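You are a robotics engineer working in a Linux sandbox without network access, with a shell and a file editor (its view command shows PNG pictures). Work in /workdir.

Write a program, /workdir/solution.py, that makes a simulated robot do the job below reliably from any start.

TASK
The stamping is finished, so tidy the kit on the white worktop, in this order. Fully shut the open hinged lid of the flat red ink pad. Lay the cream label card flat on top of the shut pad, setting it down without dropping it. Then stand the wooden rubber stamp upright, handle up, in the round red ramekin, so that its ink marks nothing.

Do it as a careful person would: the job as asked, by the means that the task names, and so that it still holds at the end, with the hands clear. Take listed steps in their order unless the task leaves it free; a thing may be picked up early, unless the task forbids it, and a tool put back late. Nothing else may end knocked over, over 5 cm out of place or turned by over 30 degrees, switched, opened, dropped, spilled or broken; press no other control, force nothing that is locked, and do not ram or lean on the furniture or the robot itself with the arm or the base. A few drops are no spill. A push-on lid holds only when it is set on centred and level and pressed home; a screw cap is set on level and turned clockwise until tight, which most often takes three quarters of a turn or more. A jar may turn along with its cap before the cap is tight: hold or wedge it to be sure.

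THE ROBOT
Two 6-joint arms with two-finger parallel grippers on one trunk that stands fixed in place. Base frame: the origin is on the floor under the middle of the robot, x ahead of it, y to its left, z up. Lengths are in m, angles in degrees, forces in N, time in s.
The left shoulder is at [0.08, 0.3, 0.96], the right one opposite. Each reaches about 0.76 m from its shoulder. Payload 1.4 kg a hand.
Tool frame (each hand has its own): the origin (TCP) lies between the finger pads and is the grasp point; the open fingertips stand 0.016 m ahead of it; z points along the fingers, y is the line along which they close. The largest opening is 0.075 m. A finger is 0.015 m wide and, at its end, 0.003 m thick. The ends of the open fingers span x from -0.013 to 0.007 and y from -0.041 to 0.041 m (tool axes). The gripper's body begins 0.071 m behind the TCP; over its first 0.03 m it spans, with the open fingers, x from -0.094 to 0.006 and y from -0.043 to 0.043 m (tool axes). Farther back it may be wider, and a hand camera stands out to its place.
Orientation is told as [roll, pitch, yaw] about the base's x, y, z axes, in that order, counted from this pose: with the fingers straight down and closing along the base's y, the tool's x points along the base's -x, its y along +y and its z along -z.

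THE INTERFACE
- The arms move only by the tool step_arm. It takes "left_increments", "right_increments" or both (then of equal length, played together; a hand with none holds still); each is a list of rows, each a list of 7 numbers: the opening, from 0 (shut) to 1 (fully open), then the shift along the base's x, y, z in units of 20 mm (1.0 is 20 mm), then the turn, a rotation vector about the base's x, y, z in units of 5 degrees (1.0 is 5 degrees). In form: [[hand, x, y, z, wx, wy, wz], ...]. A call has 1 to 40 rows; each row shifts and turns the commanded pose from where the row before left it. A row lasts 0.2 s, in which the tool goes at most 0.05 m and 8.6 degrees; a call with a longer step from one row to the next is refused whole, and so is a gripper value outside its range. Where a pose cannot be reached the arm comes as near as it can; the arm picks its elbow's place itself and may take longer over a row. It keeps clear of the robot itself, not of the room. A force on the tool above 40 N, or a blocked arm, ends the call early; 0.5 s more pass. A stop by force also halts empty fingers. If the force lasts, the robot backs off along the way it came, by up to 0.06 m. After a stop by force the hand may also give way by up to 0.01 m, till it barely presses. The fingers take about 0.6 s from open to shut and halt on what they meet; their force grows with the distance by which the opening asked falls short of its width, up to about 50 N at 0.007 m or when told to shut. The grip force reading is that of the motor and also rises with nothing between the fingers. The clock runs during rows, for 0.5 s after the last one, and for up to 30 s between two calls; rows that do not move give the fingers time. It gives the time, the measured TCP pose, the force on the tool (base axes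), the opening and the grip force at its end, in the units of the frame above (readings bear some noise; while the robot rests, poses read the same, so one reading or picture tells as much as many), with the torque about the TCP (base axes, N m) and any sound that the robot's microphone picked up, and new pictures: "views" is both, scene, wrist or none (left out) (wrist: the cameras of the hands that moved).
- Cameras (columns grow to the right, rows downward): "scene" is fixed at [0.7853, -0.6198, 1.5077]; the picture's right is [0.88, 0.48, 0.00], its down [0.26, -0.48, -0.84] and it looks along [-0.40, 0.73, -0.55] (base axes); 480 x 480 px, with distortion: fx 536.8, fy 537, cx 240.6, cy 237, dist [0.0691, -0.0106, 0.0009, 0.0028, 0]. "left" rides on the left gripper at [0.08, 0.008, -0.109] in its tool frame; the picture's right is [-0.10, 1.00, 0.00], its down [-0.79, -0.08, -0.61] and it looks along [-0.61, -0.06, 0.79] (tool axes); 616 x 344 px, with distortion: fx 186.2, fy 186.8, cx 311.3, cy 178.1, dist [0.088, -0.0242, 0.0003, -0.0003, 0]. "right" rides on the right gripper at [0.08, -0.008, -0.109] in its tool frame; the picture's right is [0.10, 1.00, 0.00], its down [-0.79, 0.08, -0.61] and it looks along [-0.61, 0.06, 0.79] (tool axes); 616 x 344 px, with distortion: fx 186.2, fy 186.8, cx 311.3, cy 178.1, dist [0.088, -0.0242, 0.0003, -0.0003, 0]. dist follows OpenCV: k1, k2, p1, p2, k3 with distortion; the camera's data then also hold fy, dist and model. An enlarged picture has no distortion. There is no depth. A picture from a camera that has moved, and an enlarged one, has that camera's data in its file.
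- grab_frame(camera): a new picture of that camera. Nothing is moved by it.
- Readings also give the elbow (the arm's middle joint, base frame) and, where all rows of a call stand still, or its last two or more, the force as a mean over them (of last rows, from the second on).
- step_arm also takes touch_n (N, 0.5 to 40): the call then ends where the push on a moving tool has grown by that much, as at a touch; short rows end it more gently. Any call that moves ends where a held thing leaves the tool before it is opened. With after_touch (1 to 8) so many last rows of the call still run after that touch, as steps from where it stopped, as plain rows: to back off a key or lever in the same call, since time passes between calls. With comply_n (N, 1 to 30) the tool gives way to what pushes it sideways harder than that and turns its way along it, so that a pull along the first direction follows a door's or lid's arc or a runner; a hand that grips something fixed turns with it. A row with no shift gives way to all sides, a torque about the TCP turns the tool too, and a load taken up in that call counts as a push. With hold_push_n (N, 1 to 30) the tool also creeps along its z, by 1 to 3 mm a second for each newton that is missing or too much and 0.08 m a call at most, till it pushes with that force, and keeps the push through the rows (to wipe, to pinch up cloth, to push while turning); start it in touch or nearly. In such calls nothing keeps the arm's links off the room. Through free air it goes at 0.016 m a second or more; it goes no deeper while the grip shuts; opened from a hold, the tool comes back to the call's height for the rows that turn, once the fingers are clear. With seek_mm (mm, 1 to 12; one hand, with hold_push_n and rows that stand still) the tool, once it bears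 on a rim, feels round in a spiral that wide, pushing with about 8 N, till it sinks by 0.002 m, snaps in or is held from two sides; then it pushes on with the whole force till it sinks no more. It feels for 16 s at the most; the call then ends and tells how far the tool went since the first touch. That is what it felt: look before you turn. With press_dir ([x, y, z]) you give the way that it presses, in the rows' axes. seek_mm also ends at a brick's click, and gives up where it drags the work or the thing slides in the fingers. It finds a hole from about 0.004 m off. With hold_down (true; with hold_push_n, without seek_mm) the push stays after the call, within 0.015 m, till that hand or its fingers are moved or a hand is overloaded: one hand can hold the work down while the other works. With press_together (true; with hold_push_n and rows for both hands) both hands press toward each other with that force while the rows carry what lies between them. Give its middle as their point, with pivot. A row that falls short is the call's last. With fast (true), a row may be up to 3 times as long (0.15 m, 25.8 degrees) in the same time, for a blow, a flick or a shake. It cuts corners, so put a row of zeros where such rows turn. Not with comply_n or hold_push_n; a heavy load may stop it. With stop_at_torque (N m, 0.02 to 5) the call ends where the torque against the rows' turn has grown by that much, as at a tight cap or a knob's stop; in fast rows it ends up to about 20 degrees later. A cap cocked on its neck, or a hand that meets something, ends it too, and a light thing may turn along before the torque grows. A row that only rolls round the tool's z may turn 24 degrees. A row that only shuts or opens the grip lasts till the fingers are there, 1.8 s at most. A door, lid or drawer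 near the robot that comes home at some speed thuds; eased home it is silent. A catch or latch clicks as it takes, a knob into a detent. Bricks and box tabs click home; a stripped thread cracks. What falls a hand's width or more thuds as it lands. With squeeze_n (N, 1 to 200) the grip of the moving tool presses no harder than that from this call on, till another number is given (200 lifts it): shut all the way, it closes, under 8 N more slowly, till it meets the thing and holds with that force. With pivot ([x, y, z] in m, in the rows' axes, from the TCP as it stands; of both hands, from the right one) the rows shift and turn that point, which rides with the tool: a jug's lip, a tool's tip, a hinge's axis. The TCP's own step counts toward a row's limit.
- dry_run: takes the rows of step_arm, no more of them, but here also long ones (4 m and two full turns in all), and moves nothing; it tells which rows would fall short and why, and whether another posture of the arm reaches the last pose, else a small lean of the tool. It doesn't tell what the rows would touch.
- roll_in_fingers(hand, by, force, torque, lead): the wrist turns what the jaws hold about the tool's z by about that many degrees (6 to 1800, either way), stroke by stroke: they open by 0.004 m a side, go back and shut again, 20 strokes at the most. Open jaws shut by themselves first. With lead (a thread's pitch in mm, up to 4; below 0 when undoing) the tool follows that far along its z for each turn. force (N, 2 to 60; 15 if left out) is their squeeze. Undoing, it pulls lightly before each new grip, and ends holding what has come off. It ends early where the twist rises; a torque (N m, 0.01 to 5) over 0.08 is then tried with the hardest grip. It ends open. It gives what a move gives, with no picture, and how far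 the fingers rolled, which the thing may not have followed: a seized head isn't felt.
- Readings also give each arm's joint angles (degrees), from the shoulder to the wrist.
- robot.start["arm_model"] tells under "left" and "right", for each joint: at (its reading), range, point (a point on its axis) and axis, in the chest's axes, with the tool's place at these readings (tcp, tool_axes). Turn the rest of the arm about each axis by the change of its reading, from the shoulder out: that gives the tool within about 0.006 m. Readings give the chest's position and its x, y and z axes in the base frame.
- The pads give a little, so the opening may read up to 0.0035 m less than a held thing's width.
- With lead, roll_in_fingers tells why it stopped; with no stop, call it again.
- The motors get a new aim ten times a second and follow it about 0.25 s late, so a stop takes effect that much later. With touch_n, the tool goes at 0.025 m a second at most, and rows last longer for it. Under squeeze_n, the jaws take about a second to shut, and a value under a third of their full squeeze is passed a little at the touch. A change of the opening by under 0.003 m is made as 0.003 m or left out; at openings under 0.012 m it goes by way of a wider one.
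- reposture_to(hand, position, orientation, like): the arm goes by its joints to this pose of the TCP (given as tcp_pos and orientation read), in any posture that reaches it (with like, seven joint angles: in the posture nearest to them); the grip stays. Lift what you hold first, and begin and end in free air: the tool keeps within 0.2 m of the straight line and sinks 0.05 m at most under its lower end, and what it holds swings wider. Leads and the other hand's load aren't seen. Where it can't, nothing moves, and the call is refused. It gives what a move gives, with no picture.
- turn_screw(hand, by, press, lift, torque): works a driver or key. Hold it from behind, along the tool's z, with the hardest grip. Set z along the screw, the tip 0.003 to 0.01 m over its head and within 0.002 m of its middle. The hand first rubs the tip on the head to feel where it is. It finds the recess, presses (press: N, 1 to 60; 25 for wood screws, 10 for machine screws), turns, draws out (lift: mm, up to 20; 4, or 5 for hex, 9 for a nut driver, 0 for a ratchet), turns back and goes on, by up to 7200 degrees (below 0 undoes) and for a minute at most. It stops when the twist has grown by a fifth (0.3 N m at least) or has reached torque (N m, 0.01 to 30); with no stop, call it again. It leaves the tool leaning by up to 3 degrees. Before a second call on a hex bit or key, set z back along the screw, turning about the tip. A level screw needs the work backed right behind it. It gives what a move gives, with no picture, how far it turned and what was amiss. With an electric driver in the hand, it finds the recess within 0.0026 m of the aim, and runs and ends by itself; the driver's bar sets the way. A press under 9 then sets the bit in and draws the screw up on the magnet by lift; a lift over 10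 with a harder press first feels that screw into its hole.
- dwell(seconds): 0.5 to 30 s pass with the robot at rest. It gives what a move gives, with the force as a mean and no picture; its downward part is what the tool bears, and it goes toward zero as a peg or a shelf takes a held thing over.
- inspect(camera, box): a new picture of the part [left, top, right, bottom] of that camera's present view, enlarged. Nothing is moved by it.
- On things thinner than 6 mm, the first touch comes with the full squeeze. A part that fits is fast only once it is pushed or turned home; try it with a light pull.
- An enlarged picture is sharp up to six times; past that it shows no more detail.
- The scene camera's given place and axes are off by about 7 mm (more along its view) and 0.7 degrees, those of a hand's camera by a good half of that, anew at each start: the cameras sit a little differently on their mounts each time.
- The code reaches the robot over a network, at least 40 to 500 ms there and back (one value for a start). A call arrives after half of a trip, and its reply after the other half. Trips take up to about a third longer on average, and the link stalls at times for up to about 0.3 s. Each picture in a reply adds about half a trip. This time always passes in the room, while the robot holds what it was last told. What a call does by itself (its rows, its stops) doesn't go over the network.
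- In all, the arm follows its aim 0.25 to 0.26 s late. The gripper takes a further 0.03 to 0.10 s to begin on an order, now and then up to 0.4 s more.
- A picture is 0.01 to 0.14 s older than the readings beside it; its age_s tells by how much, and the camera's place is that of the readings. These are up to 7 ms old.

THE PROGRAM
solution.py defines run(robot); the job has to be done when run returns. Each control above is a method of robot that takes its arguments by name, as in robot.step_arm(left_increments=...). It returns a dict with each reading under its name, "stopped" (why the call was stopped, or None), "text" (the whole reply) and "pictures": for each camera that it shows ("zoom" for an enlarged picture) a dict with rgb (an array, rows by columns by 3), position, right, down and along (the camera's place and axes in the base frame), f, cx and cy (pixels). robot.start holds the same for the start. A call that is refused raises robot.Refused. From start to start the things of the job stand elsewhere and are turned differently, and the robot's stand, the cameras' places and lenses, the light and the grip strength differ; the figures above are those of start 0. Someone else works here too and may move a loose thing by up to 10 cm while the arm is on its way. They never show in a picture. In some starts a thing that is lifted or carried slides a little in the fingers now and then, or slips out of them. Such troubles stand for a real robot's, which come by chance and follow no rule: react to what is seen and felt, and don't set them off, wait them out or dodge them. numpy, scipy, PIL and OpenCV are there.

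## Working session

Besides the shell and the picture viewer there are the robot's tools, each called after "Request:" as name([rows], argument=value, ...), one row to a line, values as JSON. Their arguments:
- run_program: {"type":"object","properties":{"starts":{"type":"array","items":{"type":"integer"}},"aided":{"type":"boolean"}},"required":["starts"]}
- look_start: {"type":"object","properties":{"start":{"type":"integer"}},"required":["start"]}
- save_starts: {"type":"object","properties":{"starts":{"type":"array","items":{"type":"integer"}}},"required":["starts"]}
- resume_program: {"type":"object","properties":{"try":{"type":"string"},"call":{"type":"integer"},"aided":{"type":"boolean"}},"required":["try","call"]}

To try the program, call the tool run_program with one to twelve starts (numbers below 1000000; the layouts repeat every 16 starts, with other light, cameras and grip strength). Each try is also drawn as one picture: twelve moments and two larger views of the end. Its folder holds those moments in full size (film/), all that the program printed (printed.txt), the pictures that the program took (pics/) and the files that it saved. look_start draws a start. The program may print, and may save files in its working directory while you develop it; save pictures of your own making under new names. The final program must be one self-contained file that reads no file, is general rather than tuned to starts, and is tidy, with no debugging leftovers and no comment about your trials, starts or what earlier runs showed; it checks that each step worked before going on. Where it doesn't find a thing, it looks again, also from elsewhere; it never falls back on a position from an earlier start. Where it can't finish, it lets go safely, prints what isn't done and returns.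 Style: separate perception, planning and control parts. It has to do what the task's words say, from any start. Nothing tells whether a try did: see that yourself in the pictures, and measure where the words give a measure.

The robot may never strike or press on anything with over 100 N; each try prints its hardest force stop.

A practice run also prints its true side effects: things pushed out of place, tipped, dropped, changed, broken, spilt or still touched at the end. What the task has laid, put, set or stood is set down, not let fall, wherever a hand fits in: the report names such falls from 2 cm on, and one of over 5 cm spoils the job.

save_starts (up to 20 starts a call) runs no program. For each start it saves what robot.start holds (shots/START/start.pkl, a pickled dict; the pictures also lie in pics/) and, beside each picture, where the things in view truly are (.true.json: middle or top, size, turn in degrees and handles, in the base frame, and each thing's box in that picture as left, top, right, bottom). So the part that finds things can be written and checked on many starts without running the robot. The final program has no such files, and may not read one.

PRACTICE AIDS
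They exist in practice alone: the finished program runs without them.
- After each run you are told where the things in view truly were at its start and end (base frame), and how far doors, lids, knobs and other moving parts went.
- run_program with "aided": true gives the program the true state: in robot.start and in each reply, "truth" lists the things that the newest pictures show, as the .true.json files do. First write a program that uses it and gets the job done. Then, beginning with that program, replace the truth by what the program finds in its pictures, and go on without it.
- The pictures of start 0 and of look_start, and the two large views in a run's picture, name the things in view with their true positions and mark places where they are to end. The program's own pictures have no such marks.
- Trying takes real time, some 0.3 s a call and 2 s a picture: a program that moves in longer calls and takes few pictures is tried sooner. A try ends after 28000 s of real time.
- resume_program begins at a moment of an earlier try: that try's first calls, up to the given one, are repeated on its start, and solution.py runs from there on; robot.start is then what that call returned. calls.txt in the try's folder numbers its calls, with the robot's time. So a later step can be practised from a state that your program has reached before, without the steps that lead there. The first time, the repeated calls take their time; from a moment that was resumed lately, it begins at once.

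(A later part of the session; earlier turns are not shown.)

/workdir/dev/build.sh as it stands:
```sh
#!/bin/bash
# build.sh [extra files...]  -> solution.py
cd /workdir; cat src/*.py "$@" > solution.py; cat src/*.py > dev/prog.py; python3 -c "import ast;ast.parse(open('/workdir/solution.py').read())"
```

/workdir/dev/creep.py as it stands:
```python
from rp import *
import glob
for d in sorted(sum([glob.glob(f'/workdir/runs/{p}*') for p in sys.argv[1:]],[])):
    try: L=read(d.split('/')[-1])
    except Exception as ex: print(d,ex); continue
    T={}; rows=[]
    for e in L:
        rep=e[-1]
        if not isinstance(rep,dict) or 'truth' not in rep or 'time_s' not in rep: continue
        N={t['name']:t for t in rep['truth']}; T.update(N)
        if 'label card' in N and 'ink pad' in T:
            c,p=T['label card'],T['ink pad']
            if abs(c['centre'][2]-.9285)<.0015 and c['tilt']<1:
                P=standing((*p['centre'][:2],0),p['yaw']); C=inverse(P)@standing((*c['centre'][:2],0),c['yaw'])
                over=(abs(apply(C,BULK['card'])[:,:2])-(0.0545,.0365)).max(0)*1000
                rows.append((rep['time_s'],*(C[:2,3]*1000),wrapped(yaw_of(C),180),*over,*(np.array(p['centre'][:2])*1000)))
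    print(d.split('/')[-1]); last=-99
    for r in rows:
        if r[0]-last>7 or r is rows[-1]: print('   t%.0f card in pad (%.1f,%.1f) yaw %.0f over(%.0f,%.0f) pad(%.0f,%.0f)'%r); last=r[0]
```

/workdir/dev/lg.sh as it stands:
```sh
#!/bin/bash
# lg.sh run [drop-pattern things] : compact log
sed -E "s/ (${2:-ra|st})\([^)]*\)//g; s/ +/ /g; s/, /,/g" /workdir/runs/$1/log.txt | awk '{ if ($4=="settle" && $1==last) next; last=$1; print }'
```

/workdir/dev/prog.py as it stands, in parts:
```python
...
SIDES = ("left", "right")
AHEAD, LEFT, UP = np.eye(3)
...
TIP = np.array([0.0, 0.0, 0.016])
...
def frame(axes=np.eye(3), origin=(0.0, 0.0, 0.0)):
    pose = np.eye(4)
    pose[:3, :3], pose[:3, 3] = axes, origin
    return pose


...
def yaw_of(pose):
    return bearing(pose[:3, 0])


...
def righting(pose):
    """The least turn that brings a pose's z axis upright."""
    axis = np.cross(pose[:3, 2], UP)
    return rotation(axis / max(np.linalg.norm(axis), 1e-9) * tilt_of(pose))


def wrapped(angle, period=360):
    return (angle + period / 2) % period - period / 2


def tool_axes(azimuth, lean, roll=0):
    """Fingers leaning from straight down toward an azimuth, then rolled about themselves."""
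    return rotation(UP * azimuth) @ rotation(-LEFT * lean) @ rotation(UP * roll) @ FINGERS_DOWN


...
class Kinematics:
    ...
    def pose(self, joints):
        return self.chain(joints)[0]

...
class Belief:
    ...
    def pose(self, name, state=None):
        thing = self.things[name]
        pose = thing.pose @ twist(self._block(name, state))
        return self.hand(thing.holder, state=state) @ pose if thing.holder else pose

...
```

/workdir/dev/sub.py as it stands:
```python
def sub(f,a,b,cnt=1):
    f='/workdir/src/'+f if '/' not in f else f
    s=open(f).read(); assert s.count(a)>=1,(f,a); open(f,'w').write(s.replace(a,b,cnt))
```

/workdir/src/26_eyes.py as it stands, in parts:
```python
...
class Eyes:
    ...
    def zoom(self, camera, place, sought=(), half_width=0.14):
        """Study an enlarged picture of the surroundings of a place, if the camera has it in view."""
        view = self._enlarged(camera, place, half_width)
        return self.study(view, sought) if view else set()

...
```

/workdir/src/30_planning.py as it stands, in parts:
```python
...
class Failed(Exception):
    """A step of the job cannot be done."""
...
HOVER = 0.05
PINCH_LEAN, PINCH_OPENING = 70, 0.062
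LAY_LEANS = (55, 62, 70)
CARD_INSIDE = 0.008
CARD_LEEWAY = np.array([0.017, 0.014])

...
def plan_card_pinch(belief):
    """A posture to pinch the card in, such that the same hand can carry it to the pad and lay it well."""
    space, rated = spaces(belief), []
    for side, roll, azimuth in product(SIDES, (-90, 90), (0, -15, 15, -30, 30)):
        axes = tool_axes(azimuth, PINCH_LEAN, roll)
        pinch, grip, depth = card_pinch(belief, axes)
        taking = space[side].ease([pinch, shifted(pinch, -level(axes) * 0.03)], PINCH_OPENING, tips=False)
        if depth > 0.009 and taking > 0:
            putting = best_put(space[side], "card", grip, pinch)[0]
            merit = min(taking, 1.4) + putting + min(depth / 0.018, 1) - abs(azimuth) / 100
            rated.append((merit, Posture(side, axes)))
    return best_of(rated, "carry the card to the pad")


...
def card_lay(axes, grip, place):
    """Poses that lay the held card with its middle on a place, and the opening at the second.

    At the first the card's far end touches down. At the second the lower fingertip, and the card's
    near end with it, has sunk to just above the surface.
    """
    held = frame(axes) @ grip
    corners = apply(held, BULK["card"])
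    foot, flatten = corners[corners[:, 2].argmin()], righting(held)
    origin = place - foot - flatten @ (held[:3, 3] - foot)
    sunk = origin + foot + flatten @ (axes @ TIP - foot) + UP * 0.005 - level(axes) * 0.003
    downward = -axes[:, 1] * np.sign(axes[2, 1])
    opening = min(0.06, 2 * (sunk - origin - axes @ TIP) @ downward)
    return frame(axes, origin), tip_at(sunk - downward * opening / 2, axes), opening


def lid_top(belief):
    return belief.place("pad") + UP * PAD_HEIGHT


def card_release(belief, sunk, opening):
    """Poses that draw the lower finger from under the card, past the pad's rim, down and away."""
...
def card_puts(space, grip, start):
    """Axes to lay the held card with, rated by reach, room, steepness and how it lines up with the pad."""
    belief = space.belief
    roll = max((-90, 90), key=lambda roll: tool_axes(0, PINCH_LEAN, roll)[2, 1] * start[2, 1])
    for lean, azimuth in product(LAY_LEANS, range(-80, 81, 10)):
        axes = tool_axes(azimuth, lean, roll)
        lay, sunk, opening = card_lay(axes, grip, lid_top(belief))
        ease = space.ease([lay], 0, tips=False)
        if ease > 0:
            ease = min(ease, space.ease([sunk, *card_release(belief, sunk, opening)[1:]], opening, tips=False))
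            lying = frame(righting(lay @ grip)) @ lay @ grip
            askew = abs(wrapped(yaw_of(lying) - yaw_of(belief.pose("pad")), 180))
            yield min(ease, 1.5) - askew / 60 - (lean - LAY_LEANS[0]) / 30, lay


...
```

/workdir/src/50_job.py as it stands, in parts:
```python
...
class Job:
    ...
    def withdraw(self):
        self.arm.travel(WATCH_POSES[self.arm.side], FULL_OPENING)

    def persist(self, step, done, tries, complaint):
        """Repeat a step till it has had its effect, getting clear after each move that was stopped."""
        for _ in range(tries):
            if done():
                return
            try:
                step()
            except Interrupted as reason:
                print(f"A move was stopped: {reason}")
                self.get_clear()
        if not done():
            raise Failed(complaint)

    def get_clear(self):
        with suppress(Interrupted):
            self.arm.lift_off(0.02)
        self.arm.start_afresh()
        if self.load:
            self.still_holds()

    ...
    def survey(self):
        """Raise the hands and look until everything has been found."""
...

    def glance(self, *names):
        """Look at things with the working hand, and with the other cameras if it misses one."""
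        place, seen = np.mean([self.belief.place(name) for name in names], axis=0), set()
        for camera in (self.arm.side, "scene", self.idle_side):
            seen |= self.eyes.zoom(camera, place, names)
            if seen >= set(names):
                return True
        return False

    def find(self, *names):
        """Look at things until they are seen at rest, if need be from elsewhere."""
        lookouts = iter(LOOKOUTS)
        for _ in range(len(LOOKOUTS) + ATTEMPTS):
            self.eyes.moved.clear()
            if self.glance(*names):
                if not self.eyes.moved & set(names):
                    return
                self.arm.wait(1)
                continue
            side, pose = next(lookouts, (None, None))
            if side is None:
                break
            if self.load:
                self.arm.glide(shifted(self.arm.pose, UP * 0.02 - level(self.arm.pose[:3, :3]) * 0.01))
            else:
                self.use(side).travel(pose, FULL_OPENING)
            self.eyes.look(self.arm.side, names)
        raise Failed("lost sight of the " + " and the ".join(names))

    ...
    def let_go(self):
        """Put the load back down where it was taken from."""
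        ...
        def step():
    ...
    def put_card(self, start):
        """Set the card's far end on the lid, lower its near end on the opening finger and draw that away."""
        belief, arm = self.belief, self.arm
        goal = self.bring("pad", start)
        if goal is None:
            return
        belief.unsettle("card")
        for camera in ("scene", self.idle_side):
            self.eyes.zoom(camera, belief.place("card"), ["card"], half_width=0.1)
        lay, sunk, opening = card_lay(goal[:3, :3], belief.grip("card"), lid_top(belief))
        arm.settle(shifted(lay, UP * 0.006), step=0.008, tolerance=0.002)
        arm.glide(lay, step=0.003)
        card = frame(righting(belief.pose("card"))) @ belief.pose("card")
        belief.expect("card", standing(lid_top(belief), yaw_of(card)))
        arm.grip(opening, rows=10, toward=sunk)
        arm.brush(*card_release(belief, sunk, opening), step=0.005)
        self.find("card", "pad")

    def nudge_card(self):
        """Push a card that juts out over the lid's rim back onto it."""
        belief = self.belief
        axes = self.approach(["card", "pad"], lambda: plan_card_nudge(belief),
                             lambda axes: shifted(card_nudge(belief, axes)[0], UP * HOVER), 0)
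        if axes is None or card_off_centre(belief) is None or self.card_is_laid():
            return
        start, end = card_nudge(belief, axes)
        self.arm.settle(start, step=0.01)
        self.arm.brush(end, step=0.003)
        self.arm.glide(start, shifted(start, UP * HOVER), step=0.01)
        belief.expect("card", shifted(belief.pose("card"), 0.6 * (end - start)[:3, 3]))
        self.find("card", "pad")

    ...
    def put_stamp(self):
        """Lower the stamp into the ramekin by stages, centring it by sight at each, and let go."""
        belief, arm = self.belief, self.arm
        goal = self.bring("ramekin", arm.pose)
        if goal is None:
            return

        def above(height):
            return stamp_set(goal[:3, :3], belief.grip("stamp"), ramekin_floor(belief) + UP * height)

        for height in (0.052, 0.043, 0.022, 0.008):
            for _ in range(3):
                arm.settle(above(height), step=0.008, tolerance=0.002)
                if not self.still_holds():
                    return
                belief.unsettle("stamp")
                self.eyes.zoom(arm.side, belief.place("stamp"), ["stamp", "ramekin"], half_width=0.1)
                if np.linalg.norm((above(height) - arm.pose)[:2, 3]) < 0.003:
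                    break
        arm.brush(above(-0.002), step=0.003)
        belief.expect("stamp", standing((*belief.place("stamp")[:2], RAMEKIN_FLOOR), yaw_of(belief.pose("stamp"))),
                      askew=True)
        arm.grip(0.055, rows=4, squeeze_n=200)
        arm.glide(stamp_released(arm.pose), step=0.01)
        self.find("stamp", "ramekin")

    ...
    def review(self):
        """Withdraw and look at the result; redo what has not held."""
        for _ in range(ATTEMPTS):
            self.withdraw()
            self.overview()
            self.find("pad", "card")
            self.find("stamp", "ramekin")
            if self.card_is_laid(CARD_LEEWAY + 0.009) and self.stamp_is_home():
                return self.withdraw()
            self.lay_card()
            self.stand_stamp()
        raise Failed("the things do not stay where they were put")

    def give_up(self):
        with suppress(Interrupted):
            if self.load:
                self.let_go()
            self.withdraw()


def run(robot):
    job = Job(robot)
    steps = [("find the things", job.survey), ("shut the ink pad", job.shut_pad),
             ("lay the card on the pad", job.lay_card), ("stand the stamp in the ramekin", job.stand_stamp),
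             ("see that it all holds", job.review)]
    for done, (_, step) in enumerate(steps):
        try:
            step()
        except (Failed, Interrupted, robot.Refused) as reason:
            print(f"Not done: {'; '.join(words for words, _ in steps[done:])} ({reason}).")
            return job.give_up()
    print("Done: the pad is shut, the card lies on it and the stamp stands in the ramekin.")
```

```bash
cd /workdir/dev && python3 - <<'E'
from sub import sub
sub('30_planning.py','''    for lean, azimuth in product(LAY_LEANS, range(-80, 81, 10)):
        axes = tool_axes(azimuth, lean, roll)
        lay, sunk, opening = card_lay(axes, grip, lid_top(belief))
        ease = space.ease([lay], 0, tips=False)
        if ease > 0:
            ease = min(ease, space.ease([sunk, *card_release(belief, sunk, opening)[1:]], opening, tips=False))
            lying = frame(righting(lay @ grip)) @ lay @ grip
            askew = abs(wrapped(yaw_of(lying) - yaw_of(belief.pose("pad")), 180))
            yield min(ease, 1.5) - askew / 60 - (lean - LAY_LEANS[0]) / 30, lay
''','''    for lean, askew in product(LAY_LEANS, (0, -6, 6, -12, 12, -20, 20, -30, 30, -45, 45, -65, 65, 90)):
        held = frame(tool_axes(0, lean, roll)) @ grip
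        aligned = yaw_of(belief.pose("pad")) - yaw_of(frame(righting(held)) @ held)
        lay, sunk, opening = card_lay(tool_axes(wrapped(aligned + askew, 180), lean, roll), grip, lid_top(belief))
        ease = space.ease([lay], 0, tips=False)
        if ease > 0:
            ease = min(ease, space.ease([sunk, *card_release(belief, sunk, opening)[1:]], opening, tips=False))
            yield min(ease, 1.7) - abs(askew) / 30 - (lean - LAY_LEANS[0]) / 30, lay
''')
sub('30_planning.py','''product(SIDES, (-90, 90), (0, -15, 15, -30, 30)):''','''product(SIDES, (-90, 90), (0, -15, 15, -30, 30, -40, 40)):''')
sub('30_planning.py','''@ (axes @ TIP - foot) + UP * 0.005''','''@ (axes @ TIP - foot) + UP * 0.007''')
sub('30_planning.py','''CARD_LEEWAY = np.array([0.017, 0.014])''','''CARD_LEEWAY = np.array([0.02, 0.018])''')
sub('50_job.py','CARD_LEEWAY + 0.009','CARD_LEEWAY + 0.006')
E
./build.sh dev/hook.py; python3 p1.py | tail -16 | cut -d'|' -f2,3
```

```text
 r az0 l70 r90 > r az30 l62 r90 1.5 h93 d20 o49 ask-3 | l az-7 l45 r0 > l az-1 l45 r0 2.0 h126 3.8s
 l az15 l70 r-90 > l az-33 l55 r-90 1.7 h76 d16 o60 ask-5 | l az-4 l45 r0 > l az6 l45 r0 2.0 h126 3.1s
 l az0 l70 r-90 > l az24 l55 r-90 1.7 h67 d13 o45 ask1 | l az10 l45 r0 > l az-1 l45 r0 2.0 h126 5.0s
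 l az0 l70 r-90 > l az10 l55 r-90 1.7 h68 d13 o47 ask-1 | l az8 l45 r0 > l az3 l45 r0 2.0 h126 4.9s
 r az-15 l70 r90 > r az51 l55 r90 0.7 h81 d20 o60 ask-17 | l az13 l45 r0 > l az5 l45 r0 2.0 h126 3.9s
 r az-15 l70 r90 > r az57 l55 r90 1.7 h83 d20 o60 ask-4 | l az0 l45 r0 > l az17 l45 r0 2.0 h126 3.7s
 l az0 l70 r-90 > l az-26 l55 r-90 1.6 h67 d13 o46 ask-1 | l az-2 l45 r0 > l az-2 l45 r0 2.0 h126 3.3s
 l az30 l70 r-90 > l az-44 l55 r-90 1.3 h86 d20 o60 ask7 | l az4 l45 r0 > l az2 l45 r0 2.0 h126 4.1s
 l az-15 l70 r-90 > l az46 l55 r-90 1.7 h76 d15 o60 ask-5 | l az32 l45 r0 > l az24 l45 r0 2.0 h126 2.5s
 l az15 l70 r-90 > l az-9 l55 r-90 1.0 h84 d20 o60 ask24 | l az-18 l45 r0 > l az1 l45 r0 2.0 h126 3.1s
 l az-15 l70 r90 > l az-58 l55 r90 1.7 h115 d19 o60 ask5 | l az-17 l45 r0 > l az12 l45 r0 2.0 h126 3.2s
 r az-30 l70 r90 > r az65 l55 r90 1.5 h78 d20 o60 ask-5 | l az-4 l45 r0 > l az-3 l45 r0 2.0 h126 3.3s
 r az-15 l70 r90 > r az45 l55 r90 0.5 h77 d17 o60 ask-35 | l az7 l45 r0 > l az-9 l45 r0 2.0 h126 2.8s
 r az0 l70 r90 > r az54 l55 r90 1.7 h75 d18 o60 ask-5 | l az13 l45 r0 > l az3 l45 r0 2.0 h126 2.9s
 l az15 l70 r-90 > l az-27 l55 r-90 1.7 h84 d20 o60 ask4 | l az1 l45 r0 > l az-8 l45 r0 2.0 h126 4.0s
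 l az0 l70 r-90 > l az-29 l55 r-90 1.7 h68 d13 o48 ask2 | l az6 l45 r0 > l az-1 l45 r0 2.0 h126 3.7s
```

```bash
cd /workdir/dev && python3 - <<'E'
from sub import sub
sub('30_planning.py','PINCH_LEAN, PINCH_OPENING = 70, 0.062','PINCH_LEAN, PINCH_OPENING = 70, 0.071')
sub('50_job.py','''        """Repeat a step till it has had its effect, getting clear after each move that was stopped."""
        for _ in range(tries):
            if done():
                return
            try:
                step()
            except Interrupted as reason:
                print(f"A move was stopped: {reason}")
                self.get_clear()
''','''        """Repeat a step till it has had its effect; get clear after a stop and look anew at a dead end."""
        dead_ends = 0
        for _ in range(tries):
            if done():
                return
            try:
                step()
            except Interrupted as reason:
                print(f"A move was stopped: {reason}")
                self.get_clear()
            except Failed as reason:
                dead_ends += 1
                if dead_ends > 2:
                    raise
                print(f"Looking anew: {reason}")
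                self.stand_back()
                self.survey()
''')
sub('50_job.py','''    def give_up(self):
        with suppress(Interrupted):
            if self.load:
                self.let_go()
            self.withdraw()
''','')
sub('50_job.py','''    def persist(self''','''    def stand_back(self):
        """Put down what is held and withdraw."""
        with suppress(Interrupted):
            if self.load:
                self.let_go()
            self.withdraw()

    def persist(self''')
sub('50_job.py','''        raise Failed("the things do not stay where they were put")

''','''        raise Failed("the things do not stay where they were put")
''')
sub('50_job.py','return job.give_up()','return job.stand_back()')
sub('50_job.py','''    def glance(self, *names):
        """Look at things with the working hand, and with the other cameras if it misses one."""
        place, seen = np.mean([self.belief.place(name) for name in names], axis=0), set()
        for camera in (self.arm.side, "scene", self.idle_side):
            seen |= self.eyes.zoom(camera, place, names)
            if seen >= set(names):
                return True
        return False

    def find(self, *names):''','''    def glance(self, *names, witnesses=1):
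        """Look at things with the working hand, then with the other cameras till enough have seen each."""
        place, seen = np.mean([self.belief.place(name) for name in names], axis=0), Counter()
        for camera in (self.arm.side, "scene", self.idle_side):
            seen.update(self.eyes.zoom(camera, place, names))
            if all(seen[name] >= witnesses for name in names):
                break
        return all(seen[name] for name in names)

    def find(self, *names, witnesses=1):''')
sub('50_job.py','if self.glance(*names):','if self.glance(*names, witnesses=witnesses):')
sub('50_job.py','''step=0.005)
        self.find("card", "pad")''','''step=0.005)
        self.find("card", "pad", witnesses=2)''')
sub('50_job.py','''(end - start)[:3, 3]))
        self.find("card", "pad")''','''(end - start)[:3, 3]))
        self.find("card", "pad", witnesses=2)''')
sub('50_job.py','''step=0.01)
        self.find("stamp", "ramekin")''','''step=0.01)
        self.find("stamp", "ramekin", witnesses=3)''')
sub('50_job.py','''                self.eyes.zoom(arm.side, belief.place("stamp"), ["stamp", "ramekin"], half_width=0.1)
''','''                self.glance("stamp", "ramekin")
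''')
E
./build.sh dev/hook.py; export OMP_NUM_THREADS=1 OPENBLAS_NUM_THREADS=1; (python3 mock.py 2 9 2>&1 | tail -8)
```

```text
Done: the pad is shut, the card lies on it and the stamp stands in the ramekin.
tip12 press20 drag28 pinch38 put46 grasp57 put66 review85 calls 91 sim 92s real 17s
   card [ 1. -6. 18.] stamp [-0.  0.  8.] lid 0
Done: the pad is shut, the card lies on it and the stamp stands in the ramekin.
tip14 press22 drag30 pinch42 put51 grasp62 put71 review92 calls 99 sim 106s real 19s
   card [-9.  1. 18.] stamp [ 5. -0.  8.] lid 0
```

Request:
run_program(starts=[2,10,9,1,3,12,8,15], aided=true)

```text
start 2: the program ran to its end; ended at 212 s after 159 calls; force stops 0; side effects: none; picture: runs/013_start2/film.png
truly, at the start (base frame, m): ink pad lid middle [0.378, 0.134, 0.955], turned to 92.2 degrees (shut 0.0, open 180.0); label card middle [0.457, 0.034, 0.911], turned 84.0 degrees; ink pad middle [0.418, 0.147, 0.917], turned 108.0 degrees; rubber stamp middle [0.444, 0.368, 0.949], turned -107.0 degrees; ramekin middle [0.566, 0.29, 0.933], turned -158.0 degrees; sponge middle [0.49, -0.445, 0.926]; dish cloth middle [0.486, -0.231, 0.911], its own corners [[0.331, -0.072, 0.911], [0.328, -0.375, 0.911], [0.632, -0.383, 0.911], [0.634, -0.081, 0.911]], 100% lying open; kraft soap box middle [0.71, 0.33, 0.926], turned -90.0 degrees; top drawer middle [0.574, 0.067, 0.786], slid to 0.0 (shut 0.0, open 0.475); kraft soap box middle [0.71, 0.18, 0.926], turned -90.0 degrees
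truly, at the end (base frame, m): ink pad lid middle [0.501, 0.152, 0.925], turned to 0.0 degrees (shut 0.0, open 180.0); label card middle [0.486, 0.149, 0.928], turned 106.0 degrees; ink pad middle [0.501, 0.151, 0.917], turned 103.0 degrees; rubber stamp middle [0.564, 0.293, 0.957], turned -118.0 degrees; ramekin middle [0.566, 0.29, 0.933], turned -158.0 degrees; dish cloth middle [0.486, -0.231, 0.911], its own corners [[0.331, -0.072, 0.911], [0.328, -0.375, 0.911], [0.632, -0.383, 0.911], [0.634, -0.081, 0.911]], 100% lying open; sponge middle [0.49, -0.445, 0.926]
truly, parts that move: ink pad lid turns from 0 (shut) to 180 (open) degrees: 92.2 at the start, -0 to 95.6 on the way, 0 at the end; top drawer slides from 0 (shut) to 475 (open) mm: 0 at the start, 0 to 0 on the way, 0 at the end; kettle switch turns from 0 (shut) to 14 (open) degrees: 0 at the start, 0 to 0 on the way, 0 at the end; second drawer slides from 0 (shut) to 475 (open) mm: 0 at the start, 0 to 0 on the way, 0 at the end
Done: the pad is shut, the card lies on it and the stamp stands in the ramekin.
press21 tip26 tip37 press45 drag59 drag70 drag82 pinch93 put101 grasp112 put122 review153 calls 159 sim 212s real 330s

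start 10: the program ran to its end; ended at 150 s after 108 calls; force stops 0; side effects: none; picture: runs/013_start10/film.png
truly, at the start (base frame, m): ink pad lid middle [0.615, 0.185, 0.955], turned to 92.2 degrees (shut 0.0, open 180.0); label card middle [0.437, 0.064, 0.911], turned -145.0 degrees; ink pad middle [0.609, 0.143, 0.917], turned -8.0 degrees; rubber stamp middle [0.423, 0.186, 0.949], turned 69.0 degrees; ramekin middle [0.474, 0.387, 0.933], turned 100.0 degrees; dish cloth middle [0.536, -0.231, 0.911], its own corners [[0.381, -0.072, 0.911], [0.378, -0.375, 0.911], [0.682, -0.383, 0.911], [0.684, -0.081, 0.911]], 100% lying open; sponge middle [0.54, -0.445, 0.926]; top drawer middle [0.624, 0.067, 0.786], slid to 0.0 (shut 0.0, open 0.475)
truly, at the end (base frame, m): ink pad lid middle [0.611, 0.142, 0.925], turned to 0.0 degrees (shut 0.0, open 180.0); label card middle [0.615, 0.156, 0.928], turned 172.0 degrees; ink pad middle [0.611, 0.142, 0.917], turned -9.0 degrees; rubber stamp middle [0.473, 0.387, 0.957], turned 99.0 degrees; ramekin middle [0.474, 0.387, 0.933], turned 100.0 degrees; dish cloth middle [0.536, -0.231, 0.911], its own corners [[0.381, -0.072, 0.911], [0.378, -0.375, 0.911], [0.682, -0.383, 0.911], [0.684, -0.081, 0.911]], 100% lying open; sponge middle [0.54, -0.445, 0.926]
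truly, parts that move: ink pad lid turns from 0 (shut) to 180 (open) degrees: 92.2 at the start, -0 to 92.2 on the way, 0 at the end; top drawer slides from 0 (shut) to 475 (open) mm: 0 at the start, 0 to 0 on the way, 0 at the end; second drawer slides from 0 (shut) to 475 (open) mm: 0 at the start, 0 to 0 on the way, 0 at the end; kettle switch turns from 0 (shut) to 14 (open) degrees: 0 at the start, 0 to 0 on the way, 0 at the end
Done: the pad is shut, the card lies on it and the stamp stands in the ramekin.
tip19 press28 drag38 pinch48 put58 grasp71 put82 review102 calls 108 sim 150s real 233s

start 9: the program ran to its end; ended at 249 s after 176 calls; force stops 0; side effects: ramekin was pushed out of place; picture: runs/013_start9/film.png
truly, at the start (base frame, m): ink pad lid middle [0.521, 0.083, 0.955], turned to 92.2 degrees (shut 0.0, open 180.0); label card middle [0.538, -0.025, 0.911], turned 38.0 degrees; ink pad middle [0.526, 0.125, 0.917], turned 174.0 degrees; rubber stamp middle [0.414, 0.187, 0.949], turned 179.0 degrees; ramekin middle [0.467, 0.304, 0.933], turned -135.0 degrees; dish cloth middle [0.536, -0.281, 0.911], its own corners [[0.381, -0.122, 0.911], [0.378, -0.425, 0.911], [0.682, -0.433, 0.911], [0.684, -0.131, 0.911]], 100% lying open; sponge middle [0.54, -0.495, 0.926]; top drawer middle [0.624, 0.017, 0.786], slid to 0.0 (shut 0.0, open 0.475)
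truly, at the end (base frame, m): ink pad lid middle [0.581, 0.147, 0.925], turned to 0.0 degrees (shut 0.0, open 180.0); label card middle [0.577, 0.13, 0.928], turned -10.0 degrees; ink pad middle [0.581, 0.147, 0.917], turned 161.0 degrees; rubber stamp middle [0.411, 0.304, 0.957], turned -155.0 degrees; ramekin middle [0.413, 0.304, 0.933], turned -127.0 degrees; dish cloth middle [0.536, -0.281, 0.911], its own corners [[0.381, -0.122, 0.911], [0.378, -0.425, 0.911], [0.682, -0.433, 0.911], [0.684, -0.131, 0.911]], 100% lying open
truly, parts that move: ink pad lid turns from 0 (shut) to 180 (open) degrees: 92.2 at the start, -0 to 92.2 on the way, 0 at the end; top drawer slides from 0 (shut) to 475 (open) mm: 0 at the start, 0 to 0 on the way, 0 at the end; kettle switch turns from 0 (shut) to 14 (open) degrees: 0 at the start, 0 to 0 on the way, 0 at the end; second drawer slides from 0 (shut) to 475 (open) mm: 0 at the start, 0 to 0 on the way, 0 at the end; kettle lid turns from 0 (shut) to 82 (open) degrees: -0 at the start, -0 to -0 on the way, -0 at the end; third drawer slides from 0 (shut) to 475 (open) mm: 0 at the start, 0 to 0 on the way, 0 at the end
Done: the pad is shut, the card lies on it and the stamp stands in the ramekin.
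tip13 tip23 press31 drag45 drag59 pinch71 put84 grasp100 put114 review170 calls 176 sim 249s real 401s

start 1: the program ran to its end; ended at 237 s after 174 calls; force stops 0; side effects: none; picture: runs/013_start1/film.png
truly, at the start (base frame, m): ink pad lid middle [0.558, 0.06, 0.955], turned to 92.2 degrees (shut 0.0, open 180.0); label card middle [0.497, 0.108, 0.911], turned -42.0 degrees; ink pad middle [0.601, 0.06, 0.917], turned 90.0 degrees; rubber stamp middle [0.615, 0.262, 0.949], turned -77.0 degrees; ramekin middle [0.512, 0.344, 0.933], turned -7.0 degrees; dish cloth middle [0.536, -0.231, 0.911], its own corners [[0.381, -0.072, 0.911], [0.378, -0.375, 0.911], [0.682, -0.383, 0.911], [0.684, -0.081, 0.911]], 100% lying open; sponge middle [0.54, -0.445, 0.926]; top drawer middle [0.624, 0.067, 0.786], slid to 0.0 (shut 0.0, open 0.475)
truly, at the end (base frame, m): ink pad lid middle [0.596, 0.06, 0.925], turned to 0.0 degrees (shut 0.0, open 180.0); label card middle [0.578, 0.061, 0.928], turned -96.0 degrees; ink pad middle [0.595, 0.06, 0.917], turned 90.0 degrees; rubber stamp middle [0.509, 0.343, 0.957], turned -68.0 degrees; ramekin middle [0.512, 0.344, 0.933], turned -7.0 degrees; dish cloth middle [0.536, -0.231, 0.911], its own corners [[0.381, -0.072, 0.911], [0.378, -0.375, 0.911], [0.682, -0.383, 0.911], [0.684, -0.081, 0.911]], 100% lying open; sponge middle [0.54, -0.445, 0.926]
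truly, parts that move: ink pad lid turns from 0 (shut) to 180 (open) degrees: 92.2 at the start, -0 to 92.2 on the way, 0 at the end; top drawer slides from 0 (shut) to 475 (open) mm: 0 at the start, 0 to 0 on the way, 0 at the end; kettle switch turns from 0 (shut) to 14 (open) degrees: 0 at the start, 0 to 0 on the way, 0 at the end; second drawer slides from 0 (shut) to 475 (open) mm: 0 at the start, 0 to 0 on the way, 0 at the end
Looking anew: lost sight of the stamp and the ramekin
Done: the pad is shut, the card lies on it and the stamp stands in the ramekin.
tip20 press29 drag42 drag53 pinch63 put76 grasp91 put102 review168 calls 174 sim 237s real 371s

start 3: the program ran to its end; ended at 323 s after 176 calls; force stops 0; side effects: label card was dropped, not set down; picture: runs/013_start3/film.png
truly, at the start (base frame, m): ink pad lid middle [0.45, 0.102, 0.955], turned to 92.2 degrees (shut 0.0, open 180.0); label card middle [0.541, -0.043, 0.911], turned 98.0 degrees; ink pad middle [0.49, 0.116, 0.917], turned 108.0 degrees; rubber stamp middle [0.47, 0.358, 0.949], turned 34.0 degrees; ramekin middle [0.621, 0.325, 0.933], turned 153.0 degrees; dish cloth middle [0.536, -0.281, 0.911], its own corners [[0.381, -0.122, 0.911], [0.378, -0.425, 0.911], [0.682, -0.433, 0.911], [0.684, -0.131, 0.911]], 100% lying open; sponge middle [0.54, -0.495, 0.926]; top drawer middle [0.624, 0.017, 0.786], slid to 0.0 (shut 0.0, open 0.475)
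truly, at the end (base frame, m): ink pad lid middle [0.456, 0.105, 0.925], turned to 0.0 degrees (shut 0.0, open 180.0); ink pad middle [0.455, 0.104, 0.917], turned 107.0 degrees; rubber stamp middle [0.47, 0.358, 0.949], turned 34.0 degrees; ramekin middle [0.621, 0.325, 0.933], turned 153.0 degrees; dish cloth middle [0.536, -0.281, 0.911], its own corners [[0.381, -0.122, 0.911], [0.378, -0.425, 0.911], [0.682, -0.433, 0.911], [0.684, -0.131, 0.911]], 100% lying open
truly, parts that move: ink pad lid turns from 0 (shut) to 180 (open) degrees: 92.2 at the start, 0 to 92.2 on the way, 0 at the end; top drawer slides from 0 (shut) to 475 (open) mm: 0 at the start, 0 to 0 on the way, 0 at the end; second drawer slides from 0 (shut) to 475 (open) mm: 0 at the start, 0 to 0 on the way, -0 at the end; kettle switch turns from 0 (shut) to 14 (open) degrees: 0 at the start, 0 to 0 on the way, 0 at the end; kettle lid turns from 0 (shut) to 82 (open) degrees: -0 at the start, -0 to -0 on the way, -0 at the end; third drawer slides from 0 (shut) to 475 (open) mm: 0 at the start, 0 to 0 on the way, 0 at the end
Looking anew: lost sight of the card
Looking anew: lost sight of the card
Not done: lay the card on the pad; stand the stamp in the ramekin; see that it all holds (lost sight of the card).
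tip20 press29 drag38 pinch93 pinch139 calls 176 sim 323s real 498s

start 12: the program ran to its end; ended at 253 s after 185 calls; force stops 1, the hardest at 40 N; side effects: none; picture: runs/013_start12/film.png
truly, at the start (base frame, m): ink pad lid middle [0.616, -0.081, 0.955], turned to 92.2 degrees (shut 0.0, open 180.0); label card middle [0.451, -0.013, 0.911], turned 110.0 degrees; ink pad middle [0.602, -0.041, 0.917], turned -160.0 degrees; rubber stamp middle [0.47, 0.35, 0.949], turned -9.0 degrees; ramekin middle [0.63, 0.209, 0.933], turned -162.0 degrees; dish cloth middle [0.536, -0.281, 0.911], its own corners [[0.381, -0.122, 0.911], [0.378, -0.425, 0.911], [0.682, -0.433, 0.911], [0.684, -0.131, 0.911]], 100% lying open; sponge middle [0.54, -0.495, 0.926]; top drawer middle [0.624, 0.017, 0.786], slid to 0.0 (shut 0.0, open 0.475)
truly, at the end (base frame, m): ink pad lid middle [0.61, -0.036, 0.925], turned to 0.0 degrees (shut 0.0, open 180.0); label card middle [0.615, -0.05, 0.928], turned 169.0 degrees; ink pad middle [0.611, -0.036, 0.917], turned -160.0 degrees; rubber stamp middle [0.612, 0.219, 0.957], turned -25.0 degrees; ramekin middle [0.615, 0.218, 0.933], turned -156.0 degrees; dish cloth middle [0.536, -0.281, 0.911], its own corners [[0.381, -0.122, 0.911], [0.378, -0.425, 0.911], [0.682, -0.433, 0.911], [0.684, -0.131, 0.911]], 100% lying open
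truly, parts that move: ink pad lid turns from 0 (shut) to 180 (open) degrees: 92.2 at the start, 0 to 92.2 on the way, 0 at the end; top drawer slides from 0 (shut) to 475 (open) mm: 0 at the start, 0 to 0 on the way, 0 at the end; kettle switch turns from 0 (shut) to 14 (open) degrees: 0 at the start, 0 to 0 on the way, 0 at the end; kettle lid turns from 0 (shut) to 82 (open) degrees: -0 at the start, -0 to -0 on the way, -0 at the end; second drawer slides from 0 (shut) to 475 (open) mm: 0 at the start, 0 to 0 on the way, 0 at the end
A move was stopped: stopped in row 3 (right hand): the force on the tool passed its limit at 40 N (the readings are from after the stop); the commanded pose is now the measured one
Done: the pad is shut, the card lies on it and the stamp stands in the ramekin.
tip20 press28 get35 press36 drag46 drag62 pinch73 put88 grasp107 put120 review179 calls 185 sim 253s real 417s

start 8: the program ran to its end; ended at 243 s after 169 calls; force stops 0; side effects: none; picture: runs/013_start8/film.png
truly, at the start (base frame, m): ink pad lid middle [0.602, 0.378, 0.955], turned to 92.2 degrees (shut 0.0, open 180.0); label card middle [0.461, 0.109, 0.911], turned 106.0 degrees; ink pad middle [0.592, 0.337, 0.917], turned -13.0 degrees; rubber stamp middle [0.368, 0.494, 0.949], turned 121.0 degrees; ramekin middle [0.479, 0.487, 0.933], turned 173.0 degrees; sponge middle [0.49, -0.345, 0.926]; top drawer middle [0.574, 0.167, 0.786], slid to 0.0 (shut 0.0, open 0.475); kraft soap box middle [0.71, 0.28, 0.926], turned -90.0 degrees; dish cloth middle [0.486, -0.131, 0.911], its own corners [[0.331, 0.028, 0.911], [0.328, -0.275, 0.911], [0.632, -0.283, 0.911], [0.634, 0.019, 0.911]], 100% lying open; kraft soap box middle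 [0.71, 0.43, 0.926], turned -90.0 degrees
truly, at the end (base frame, m): ink pad lid middle [0.592, 0.343, 0.925], turned to -0.0 degrees (shut 0.0, open 180.0); label card middle [0.598, 0.361, 0.928], turned 166.0 degrees; ink pad middle [0.592, 0.344, 0.917], turned -13.0 degrees; rubber stamp middle [0.476, 0.486, 0.957], turned 112.0 degrees; ramekin middle [0.479, 0.487, 0.933], turned 173.0 degrees; dish cloth middle [0.486, -0.131, 0.911], its own corners [[0.331, 0.028, 0.911], [0.328, -0.275, 0.911], [0.632, -0.283, 0.911], [0.634, 0.019, 0.911]], 100% lying open; sponge middle [0.49, -0.345, 0.926]
truly, parts that move: ink pad lid turns from 0 (shut) to 180 (open) degrees: 92.2 at the start, -0 to 92.2 on the way, -0 at the end; top drawer slides from 0 (shut) to 475 (open) mm: 0 at the start, 0 to 0 on the way, 0 at the end; kettle switch turns from 0 (shut) to 14 (open) degrees: 0 at the start, 0 to 0 on the way, 0 at the end; second drawer slides from 0 (shut) to 475 (open) mm: 0 at the start, 0 to 0 on the way, 0 at the end; kettle lid turns from 0 (shut) to 82 (open) degrees: -0 at the start, -0 to -0 on the way, -0 at the end
Looking anew: lost sight of the stamp and the ramekin
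Done: the pad is shut, the card lies on it and the stamp stands in the ramekin.
tip11 press19 drag29 drag39 pinch50 put59 grasp75 put90 review158 calls 169 sim 243s real 393s

start 15: the program ran to its end; ended at 156 s after 129 calls; force stops 0; side effects: rubber stamp is still touched; picture: runs/013_start15/film.png
truly, at the start (base frame, m): ink pad lid middle [0.539, 0.154, 0.955], turned to 92.2 degrees (shut 0.0, open 180.0); label card middle [0.461, -0.052, 0.911], turned -100.0 degrees; ink pad middle [0.573, 0.127, 0.917], turned 51.0 degrees; rubber stamp middle [0.488, 0.342, 0.949], turned -147.0 degrees; ramekin middle [0.644, 0.288, 0.933], turned -29.0 degrees; dish cloth middle [0.536, -0.281, 0.911], its own corners [[0.381, -0.122, 0.911], [0.378, -0.425, 0.911], [0.682, -0.433, 0.911], [0.684, -0.131, 0.911]], 100% lying open; sponge middle [0.54, -0.495, 0.926]; top drawer middle [0.624, 0.017, 0.786], slid to 0.0 (shut 0.0, open 0.475)
truly, at the end (base frame, m): ink pad lid middle [0.566, 0.131, 0.925], turned to 0.0 degrees (shut 0.0, open 180.0); label card middle [0.553, 0.142, 0.928], turned -125.0 degrees; ink pad middle [0.566, 0.132, 0.917], turned 51.0 degrees; rubber stamp middle [0.637, 0.288, 0.979], turned -154.0 degrees; ramekin middle [0.644, 0.288, 0.933], turned -29.0 degrees; kraft soap box middle [0.76, 0.28, 0.926], turned -90.0 degrees; kraft soap box middle [0.76, 0.13, 0.926], turned -90.0 degrees; goat milk soap bar middle [0.711, 0.515, 0.929], turned -87.0 degrees; soap box lid middle [0.89, 0.28, 0.918], turned -90.0 degrees; turmeric soap bar middle [0.793, 0.515, 0.929], turned -93.0 degrees; cooling rack middle [0.73, 0.565, 0.909], turned 0.0 degrees; soap box lid middle [0.89, 0.13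, 0.918], turned -90.0 degrees; turmeric soap bar middle [0.875, 0.515, 0.929], turned -88.0 degrees; top drawer middle [0.624, 0.017, 0.786], slid to 0.0 (shut 0.0, open 0.475); goat milk soap bar middle [0.711, 0.62, 0.929], turned -88.0 degrees; turmeric soap bar middle [0.793, 0.62, 0.929], turned -90.0 degrees
truly, parts that move: ink pad lid turns from 0 (shut) to 180 (open) degrees: 92.2 at the start, -0 to 92.2 on the way, 0 at the end; top drawer slides from 0 (shut) to 475 (open) mm: 0 at the start, 0 to 0 on the way, 0 at the end; second drawer slides from 0 (shut) to 475 (open) mm: 0 at the start, 0 to 0 on the way, 0 at the end; kettle switch turns from 0 (shut) to 14 (open) degrees: 0 at the start, 0 to 0 on the way, 0 at the end
  ~~~~~~~~~~^^^^^^^^^^^^^^^^^^^^
  File "solution.py", line 413, in edges
    fall = windows(across(self.colours[shape.colour], steps)) @ np.array([1, 1, 1, 0, -1, -1, -1]) / 3
                   ~~~~~~^^^^^^^^^^^^^^^^^^^^^^^^^^^^^^^^^^^
  File "solution.py", line 407, in across
    return sample(image, line.pixels[:, None] + steps[..., None] * line.normals[:, None], outside)
  File "solution.py", line 327, in sample
    flat = pixels.reshape(len(pixels), -1, 2).astype(np.float32)
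           ~~~~~~~~~~~~~~^^^^^^^^^^^^^^^^^^^^
ValueError: cannot reshape array of size 0 into shape (0,newaxis,2)

tip13 press21 drag33 drag49 pinch60 put74 grasp85 put102 calls 129 sim 156s real 255s
```

```bash
cd /workdir/dev && python3 creep.py 013 | awk '/^0/{n=0;print;next} {n++; if(n<=4||n%4==0) print}'; ./lg.sh 013_start3 'ra|st' | sed -n '/drag_card/,$p' | head -24 | cut -c1-170
```

```text
013_start1
   t143 card in pad (1.0,2.0) yaw -8 over(-8,-1) pad(595,60)
   t152 card in pad (1.0,9.0) yaw -7 over(-8,5) pad(595,60)
   t160 card in pad (1.0,11.0) yaw -7 over(-8,7) pad(595,60)
   t167 card in pad (1.0,13.0) yaw -7 over(-8,9) pad(595,60)
   t206 card in pad (1.0,17.0) yaw -6 over(-8,12) pad(595,60)
   t237 card in pad (1.0,17.0) yaw -6 over(-8,12) pad(595,60)
013_start10
   t101 card in pad (2.6,-3.6) yaw 1 over(-9,-5) pad(611,142)
   t112 card in pad (2.2,5.4) yaw 1 over(-9,-3) pad(611,142)
   t120 card in pad (2.5,9.5) yaw 1 over(-9,1) pad(611,142)
   t128 card in pad (2.2,11.5) yaw 1 over(-9,3) pad(611,142)
013_start12
   t148 card in pad (-2.0,-2.5) yaw -42 over(-3,15) pad(611,-36)
   t156 card in pad (-0.9,3.5) yaw -39 over(-3,15) pad(611,-36)
   t165 card in pad (-0.8,6.7) yaw -37 over(-3,18) pad(611,-36)
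   t173 card in pad (-0.7,9.8) yaw -35 over(-3,20) pad(611,-36)
   t208 card in pad (0.7,13.6) yaw -32 over(-3,23) pad(611,-36)
   t242 card in pad (1.0,14.5) yaw -31 over(-3,23) pad(611,-36)
013_start15
   t103 card in pad (0.8,-5.8) yaw 8 over(-8,2) pad(566,132)
   t115 card in pad (0.1,7.8) yaw 5 over(-10,2) pad(566,132)
   t123 card in pad (-0.2,11.4) yaw 4 over(-10,5) pad(566,132)
   t133 card in pad (0.1,14.2) yaw 4 over(-10,8) pad(566,132)
013_start2
   t156 card in pad (1.3,-7.5) yaw 4 over(-9,1) pad(500,151)
   t167 card in pad (1.3,5.8) yaw 4 over(-9,-0) pad(501,151)
   t175 card in pad (2.2,9.7) yaw 3 over(-8,3) pad(501,151)
   t183 card in pad (1.7,11.9) yaw 3 over(-9,5) pad(501,151)
   t212 card in pad (1.4,15.1) yaw 3 over(-9,8) pad(501,151)
013_start3
013_start8
   t116 card in pad (2.3,7.7) yaw -2 over(-9,0) pad(593,343)
   t128 card in pad (2.2,12.8) yaw -2 over(-9,5) pad(592,344)
   t136 card in pad (1.9,13.8) yaw -1 over(-10,6) pad(592,344)
   t144 card in pad (2.7,15.0) yaw -1 over(-9,7) pad(592,344)
   t179 card in pad (2.2,16.9) yaw -1 over(-9,9) pad(592,344)
   t214 card in pad (2.0,17.9) yaw -1 over(-10,10) pad(592,344)
   t243 card in pad (2.0,17.9) yaw -1 over(-10,10) pad(592,344)
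013_start9
   t158 card in pad (-1.7,11.1) yaw 11 over(-6,10) pad(581,147)
   t168 card in pad (-1.4,13.3) yaw 10 over(-6,11) pad(581,147)
   t176 card in pad (-1.7,14.2) yaw 10 over(-6,12) pad(581,147)
   t185 card in pad (-2.0,15.2) yaw 10 over(-6,13) pad(581,147)
   t217 card in pad (-1.8,17.4) yaw 9 over(-6,15) pad(581,147)
   t249 card in pad (-1.8,17.4) yaw 9 over(-6,15) pad(581,147)
== drag_card 38
 v039 sc saw prs-- want moved E pa(492,112,-0,y107,t0) ca(543,-43,0,y98,t0) lid-0.0 e379
 v040 ri saw prsc- want moved E pa(491,114,0,y108,t0) ca(543,-43,-0,y98,t0) lid0.0 e379
 41 87s l travel tip[320,308,262] err[-2.0,-0.5,3.3] w74.6 T pa(489,115,0,y108,t0) ca(541,-43,1,y98,t0) lid0.0
 42 90s r travel tip[557,-42,54] err[-1.3,-1.1,-2.0] w0.0 T pa(488,114,0,y108,t0) ca(541,-43,1,y98,t0) lid0.0
 v043 ri saw prsc- want c moved E pa(489,113,0,y108,t0) ca(540,-44,-0,y98,t0) lid0.0 e376
 44 94s r glide tip[557,-44,9] err[1.7,-1.5,-1.2] w0.0 T pa(488,114,0,y108,t0) ca(446,-35,1,y99,t0) lid0.0
 45 95s r settle tip[556,-43,9] err[0.4,-0.1,-1.2] w0.0 T pa(487,114,0,y108,t0) ca(446,-35,1,y99,t0) lid0.0
 46 97s r press tip[552,-44,2] err[-3.1,-1.6,-2.9] w0.0 T pa(487,114,0,y108,t0) ca(446,-35,1,y99,t0) lid0.0
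 48 103s r slide tip[396,-43,4] err[2.9,-1.4,-1.7] w0.0 T pa(486,114,0,y108,t0) ca(373,-23,-0,y68,t3) lid-0.0
 !! 49 thud None
 49 106s r glide tip[398,-43,54] err[2.1,-0.2,0.2] w0.0 T pa(486,113,0,y108,t0) ca(200,-15,-864,y1,t0) lid0.0
 v050 ri saw prs-- want c moved r E pa(489,113,0,y108,t0) ca(384,-43,-0,y98,t0) lid-0.0 e376
 v051 sc saw ----- want c moved r E pa(489,113,0,y108,t0) ca(384,-43,-0,y98,t0) lid-0.0 e376
 v052 le saw p---- want c moved r E pa(489,113,0,y108,t0) ca(384,-43,-0,y98,t0) lid-0.0 e376
 53 112s r travel tip[308,-195,263] err[-1.5,-1.1,3.0] w74.6 T pa(485,113,0,y109,t0) ca(200,-15,-864,y1,t0) lid-0.0
 54 114s l travel tip[348,270,193] err[-0.2,1.1,-3.1] w74.6 T pa(485,113,0,y109,t0) ca(200,-15,-864,y1,t0) lid0.0
 v055 le saw prs-- want c moved r E pa(488,112,0,y108,t0) ca(384,-43,-0,y98,t0) lid-0.0 e376
 v056 le saw p---- want c moved E pa(488,112,0,y108,t0) ca(384,-43,-0,y98,t0) lid-0.0 e376
 v057 sc saw ----- want c moved E pa(488,112,0,y108,t0) ca(384,-43,-0,y98,t0) lid-0.0 e376
 v058 ri saw prs-- want c moved E pa(488,113,0,y108,t0) ca(384,-43,-0,y98,t0) lid-0.0 e376
 59 122s l travel tip[470,136,176] err[0.9,0.2,-2.4] w74.6 T pa(483,112,0,y109,t0) ca(200,-15,-864,y1,t0) lid0.0
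 v060 le saw p---e want c moved p E pa(484,101,0,y109,t0) ca(384,-43,-0,y98,t0) lid-0.0 e376
 v061 le saw ----e want c moved E pa(483,101,0,y109,t0) ca(384,-43,-0,y98,t0) lid-0.0 e376
```

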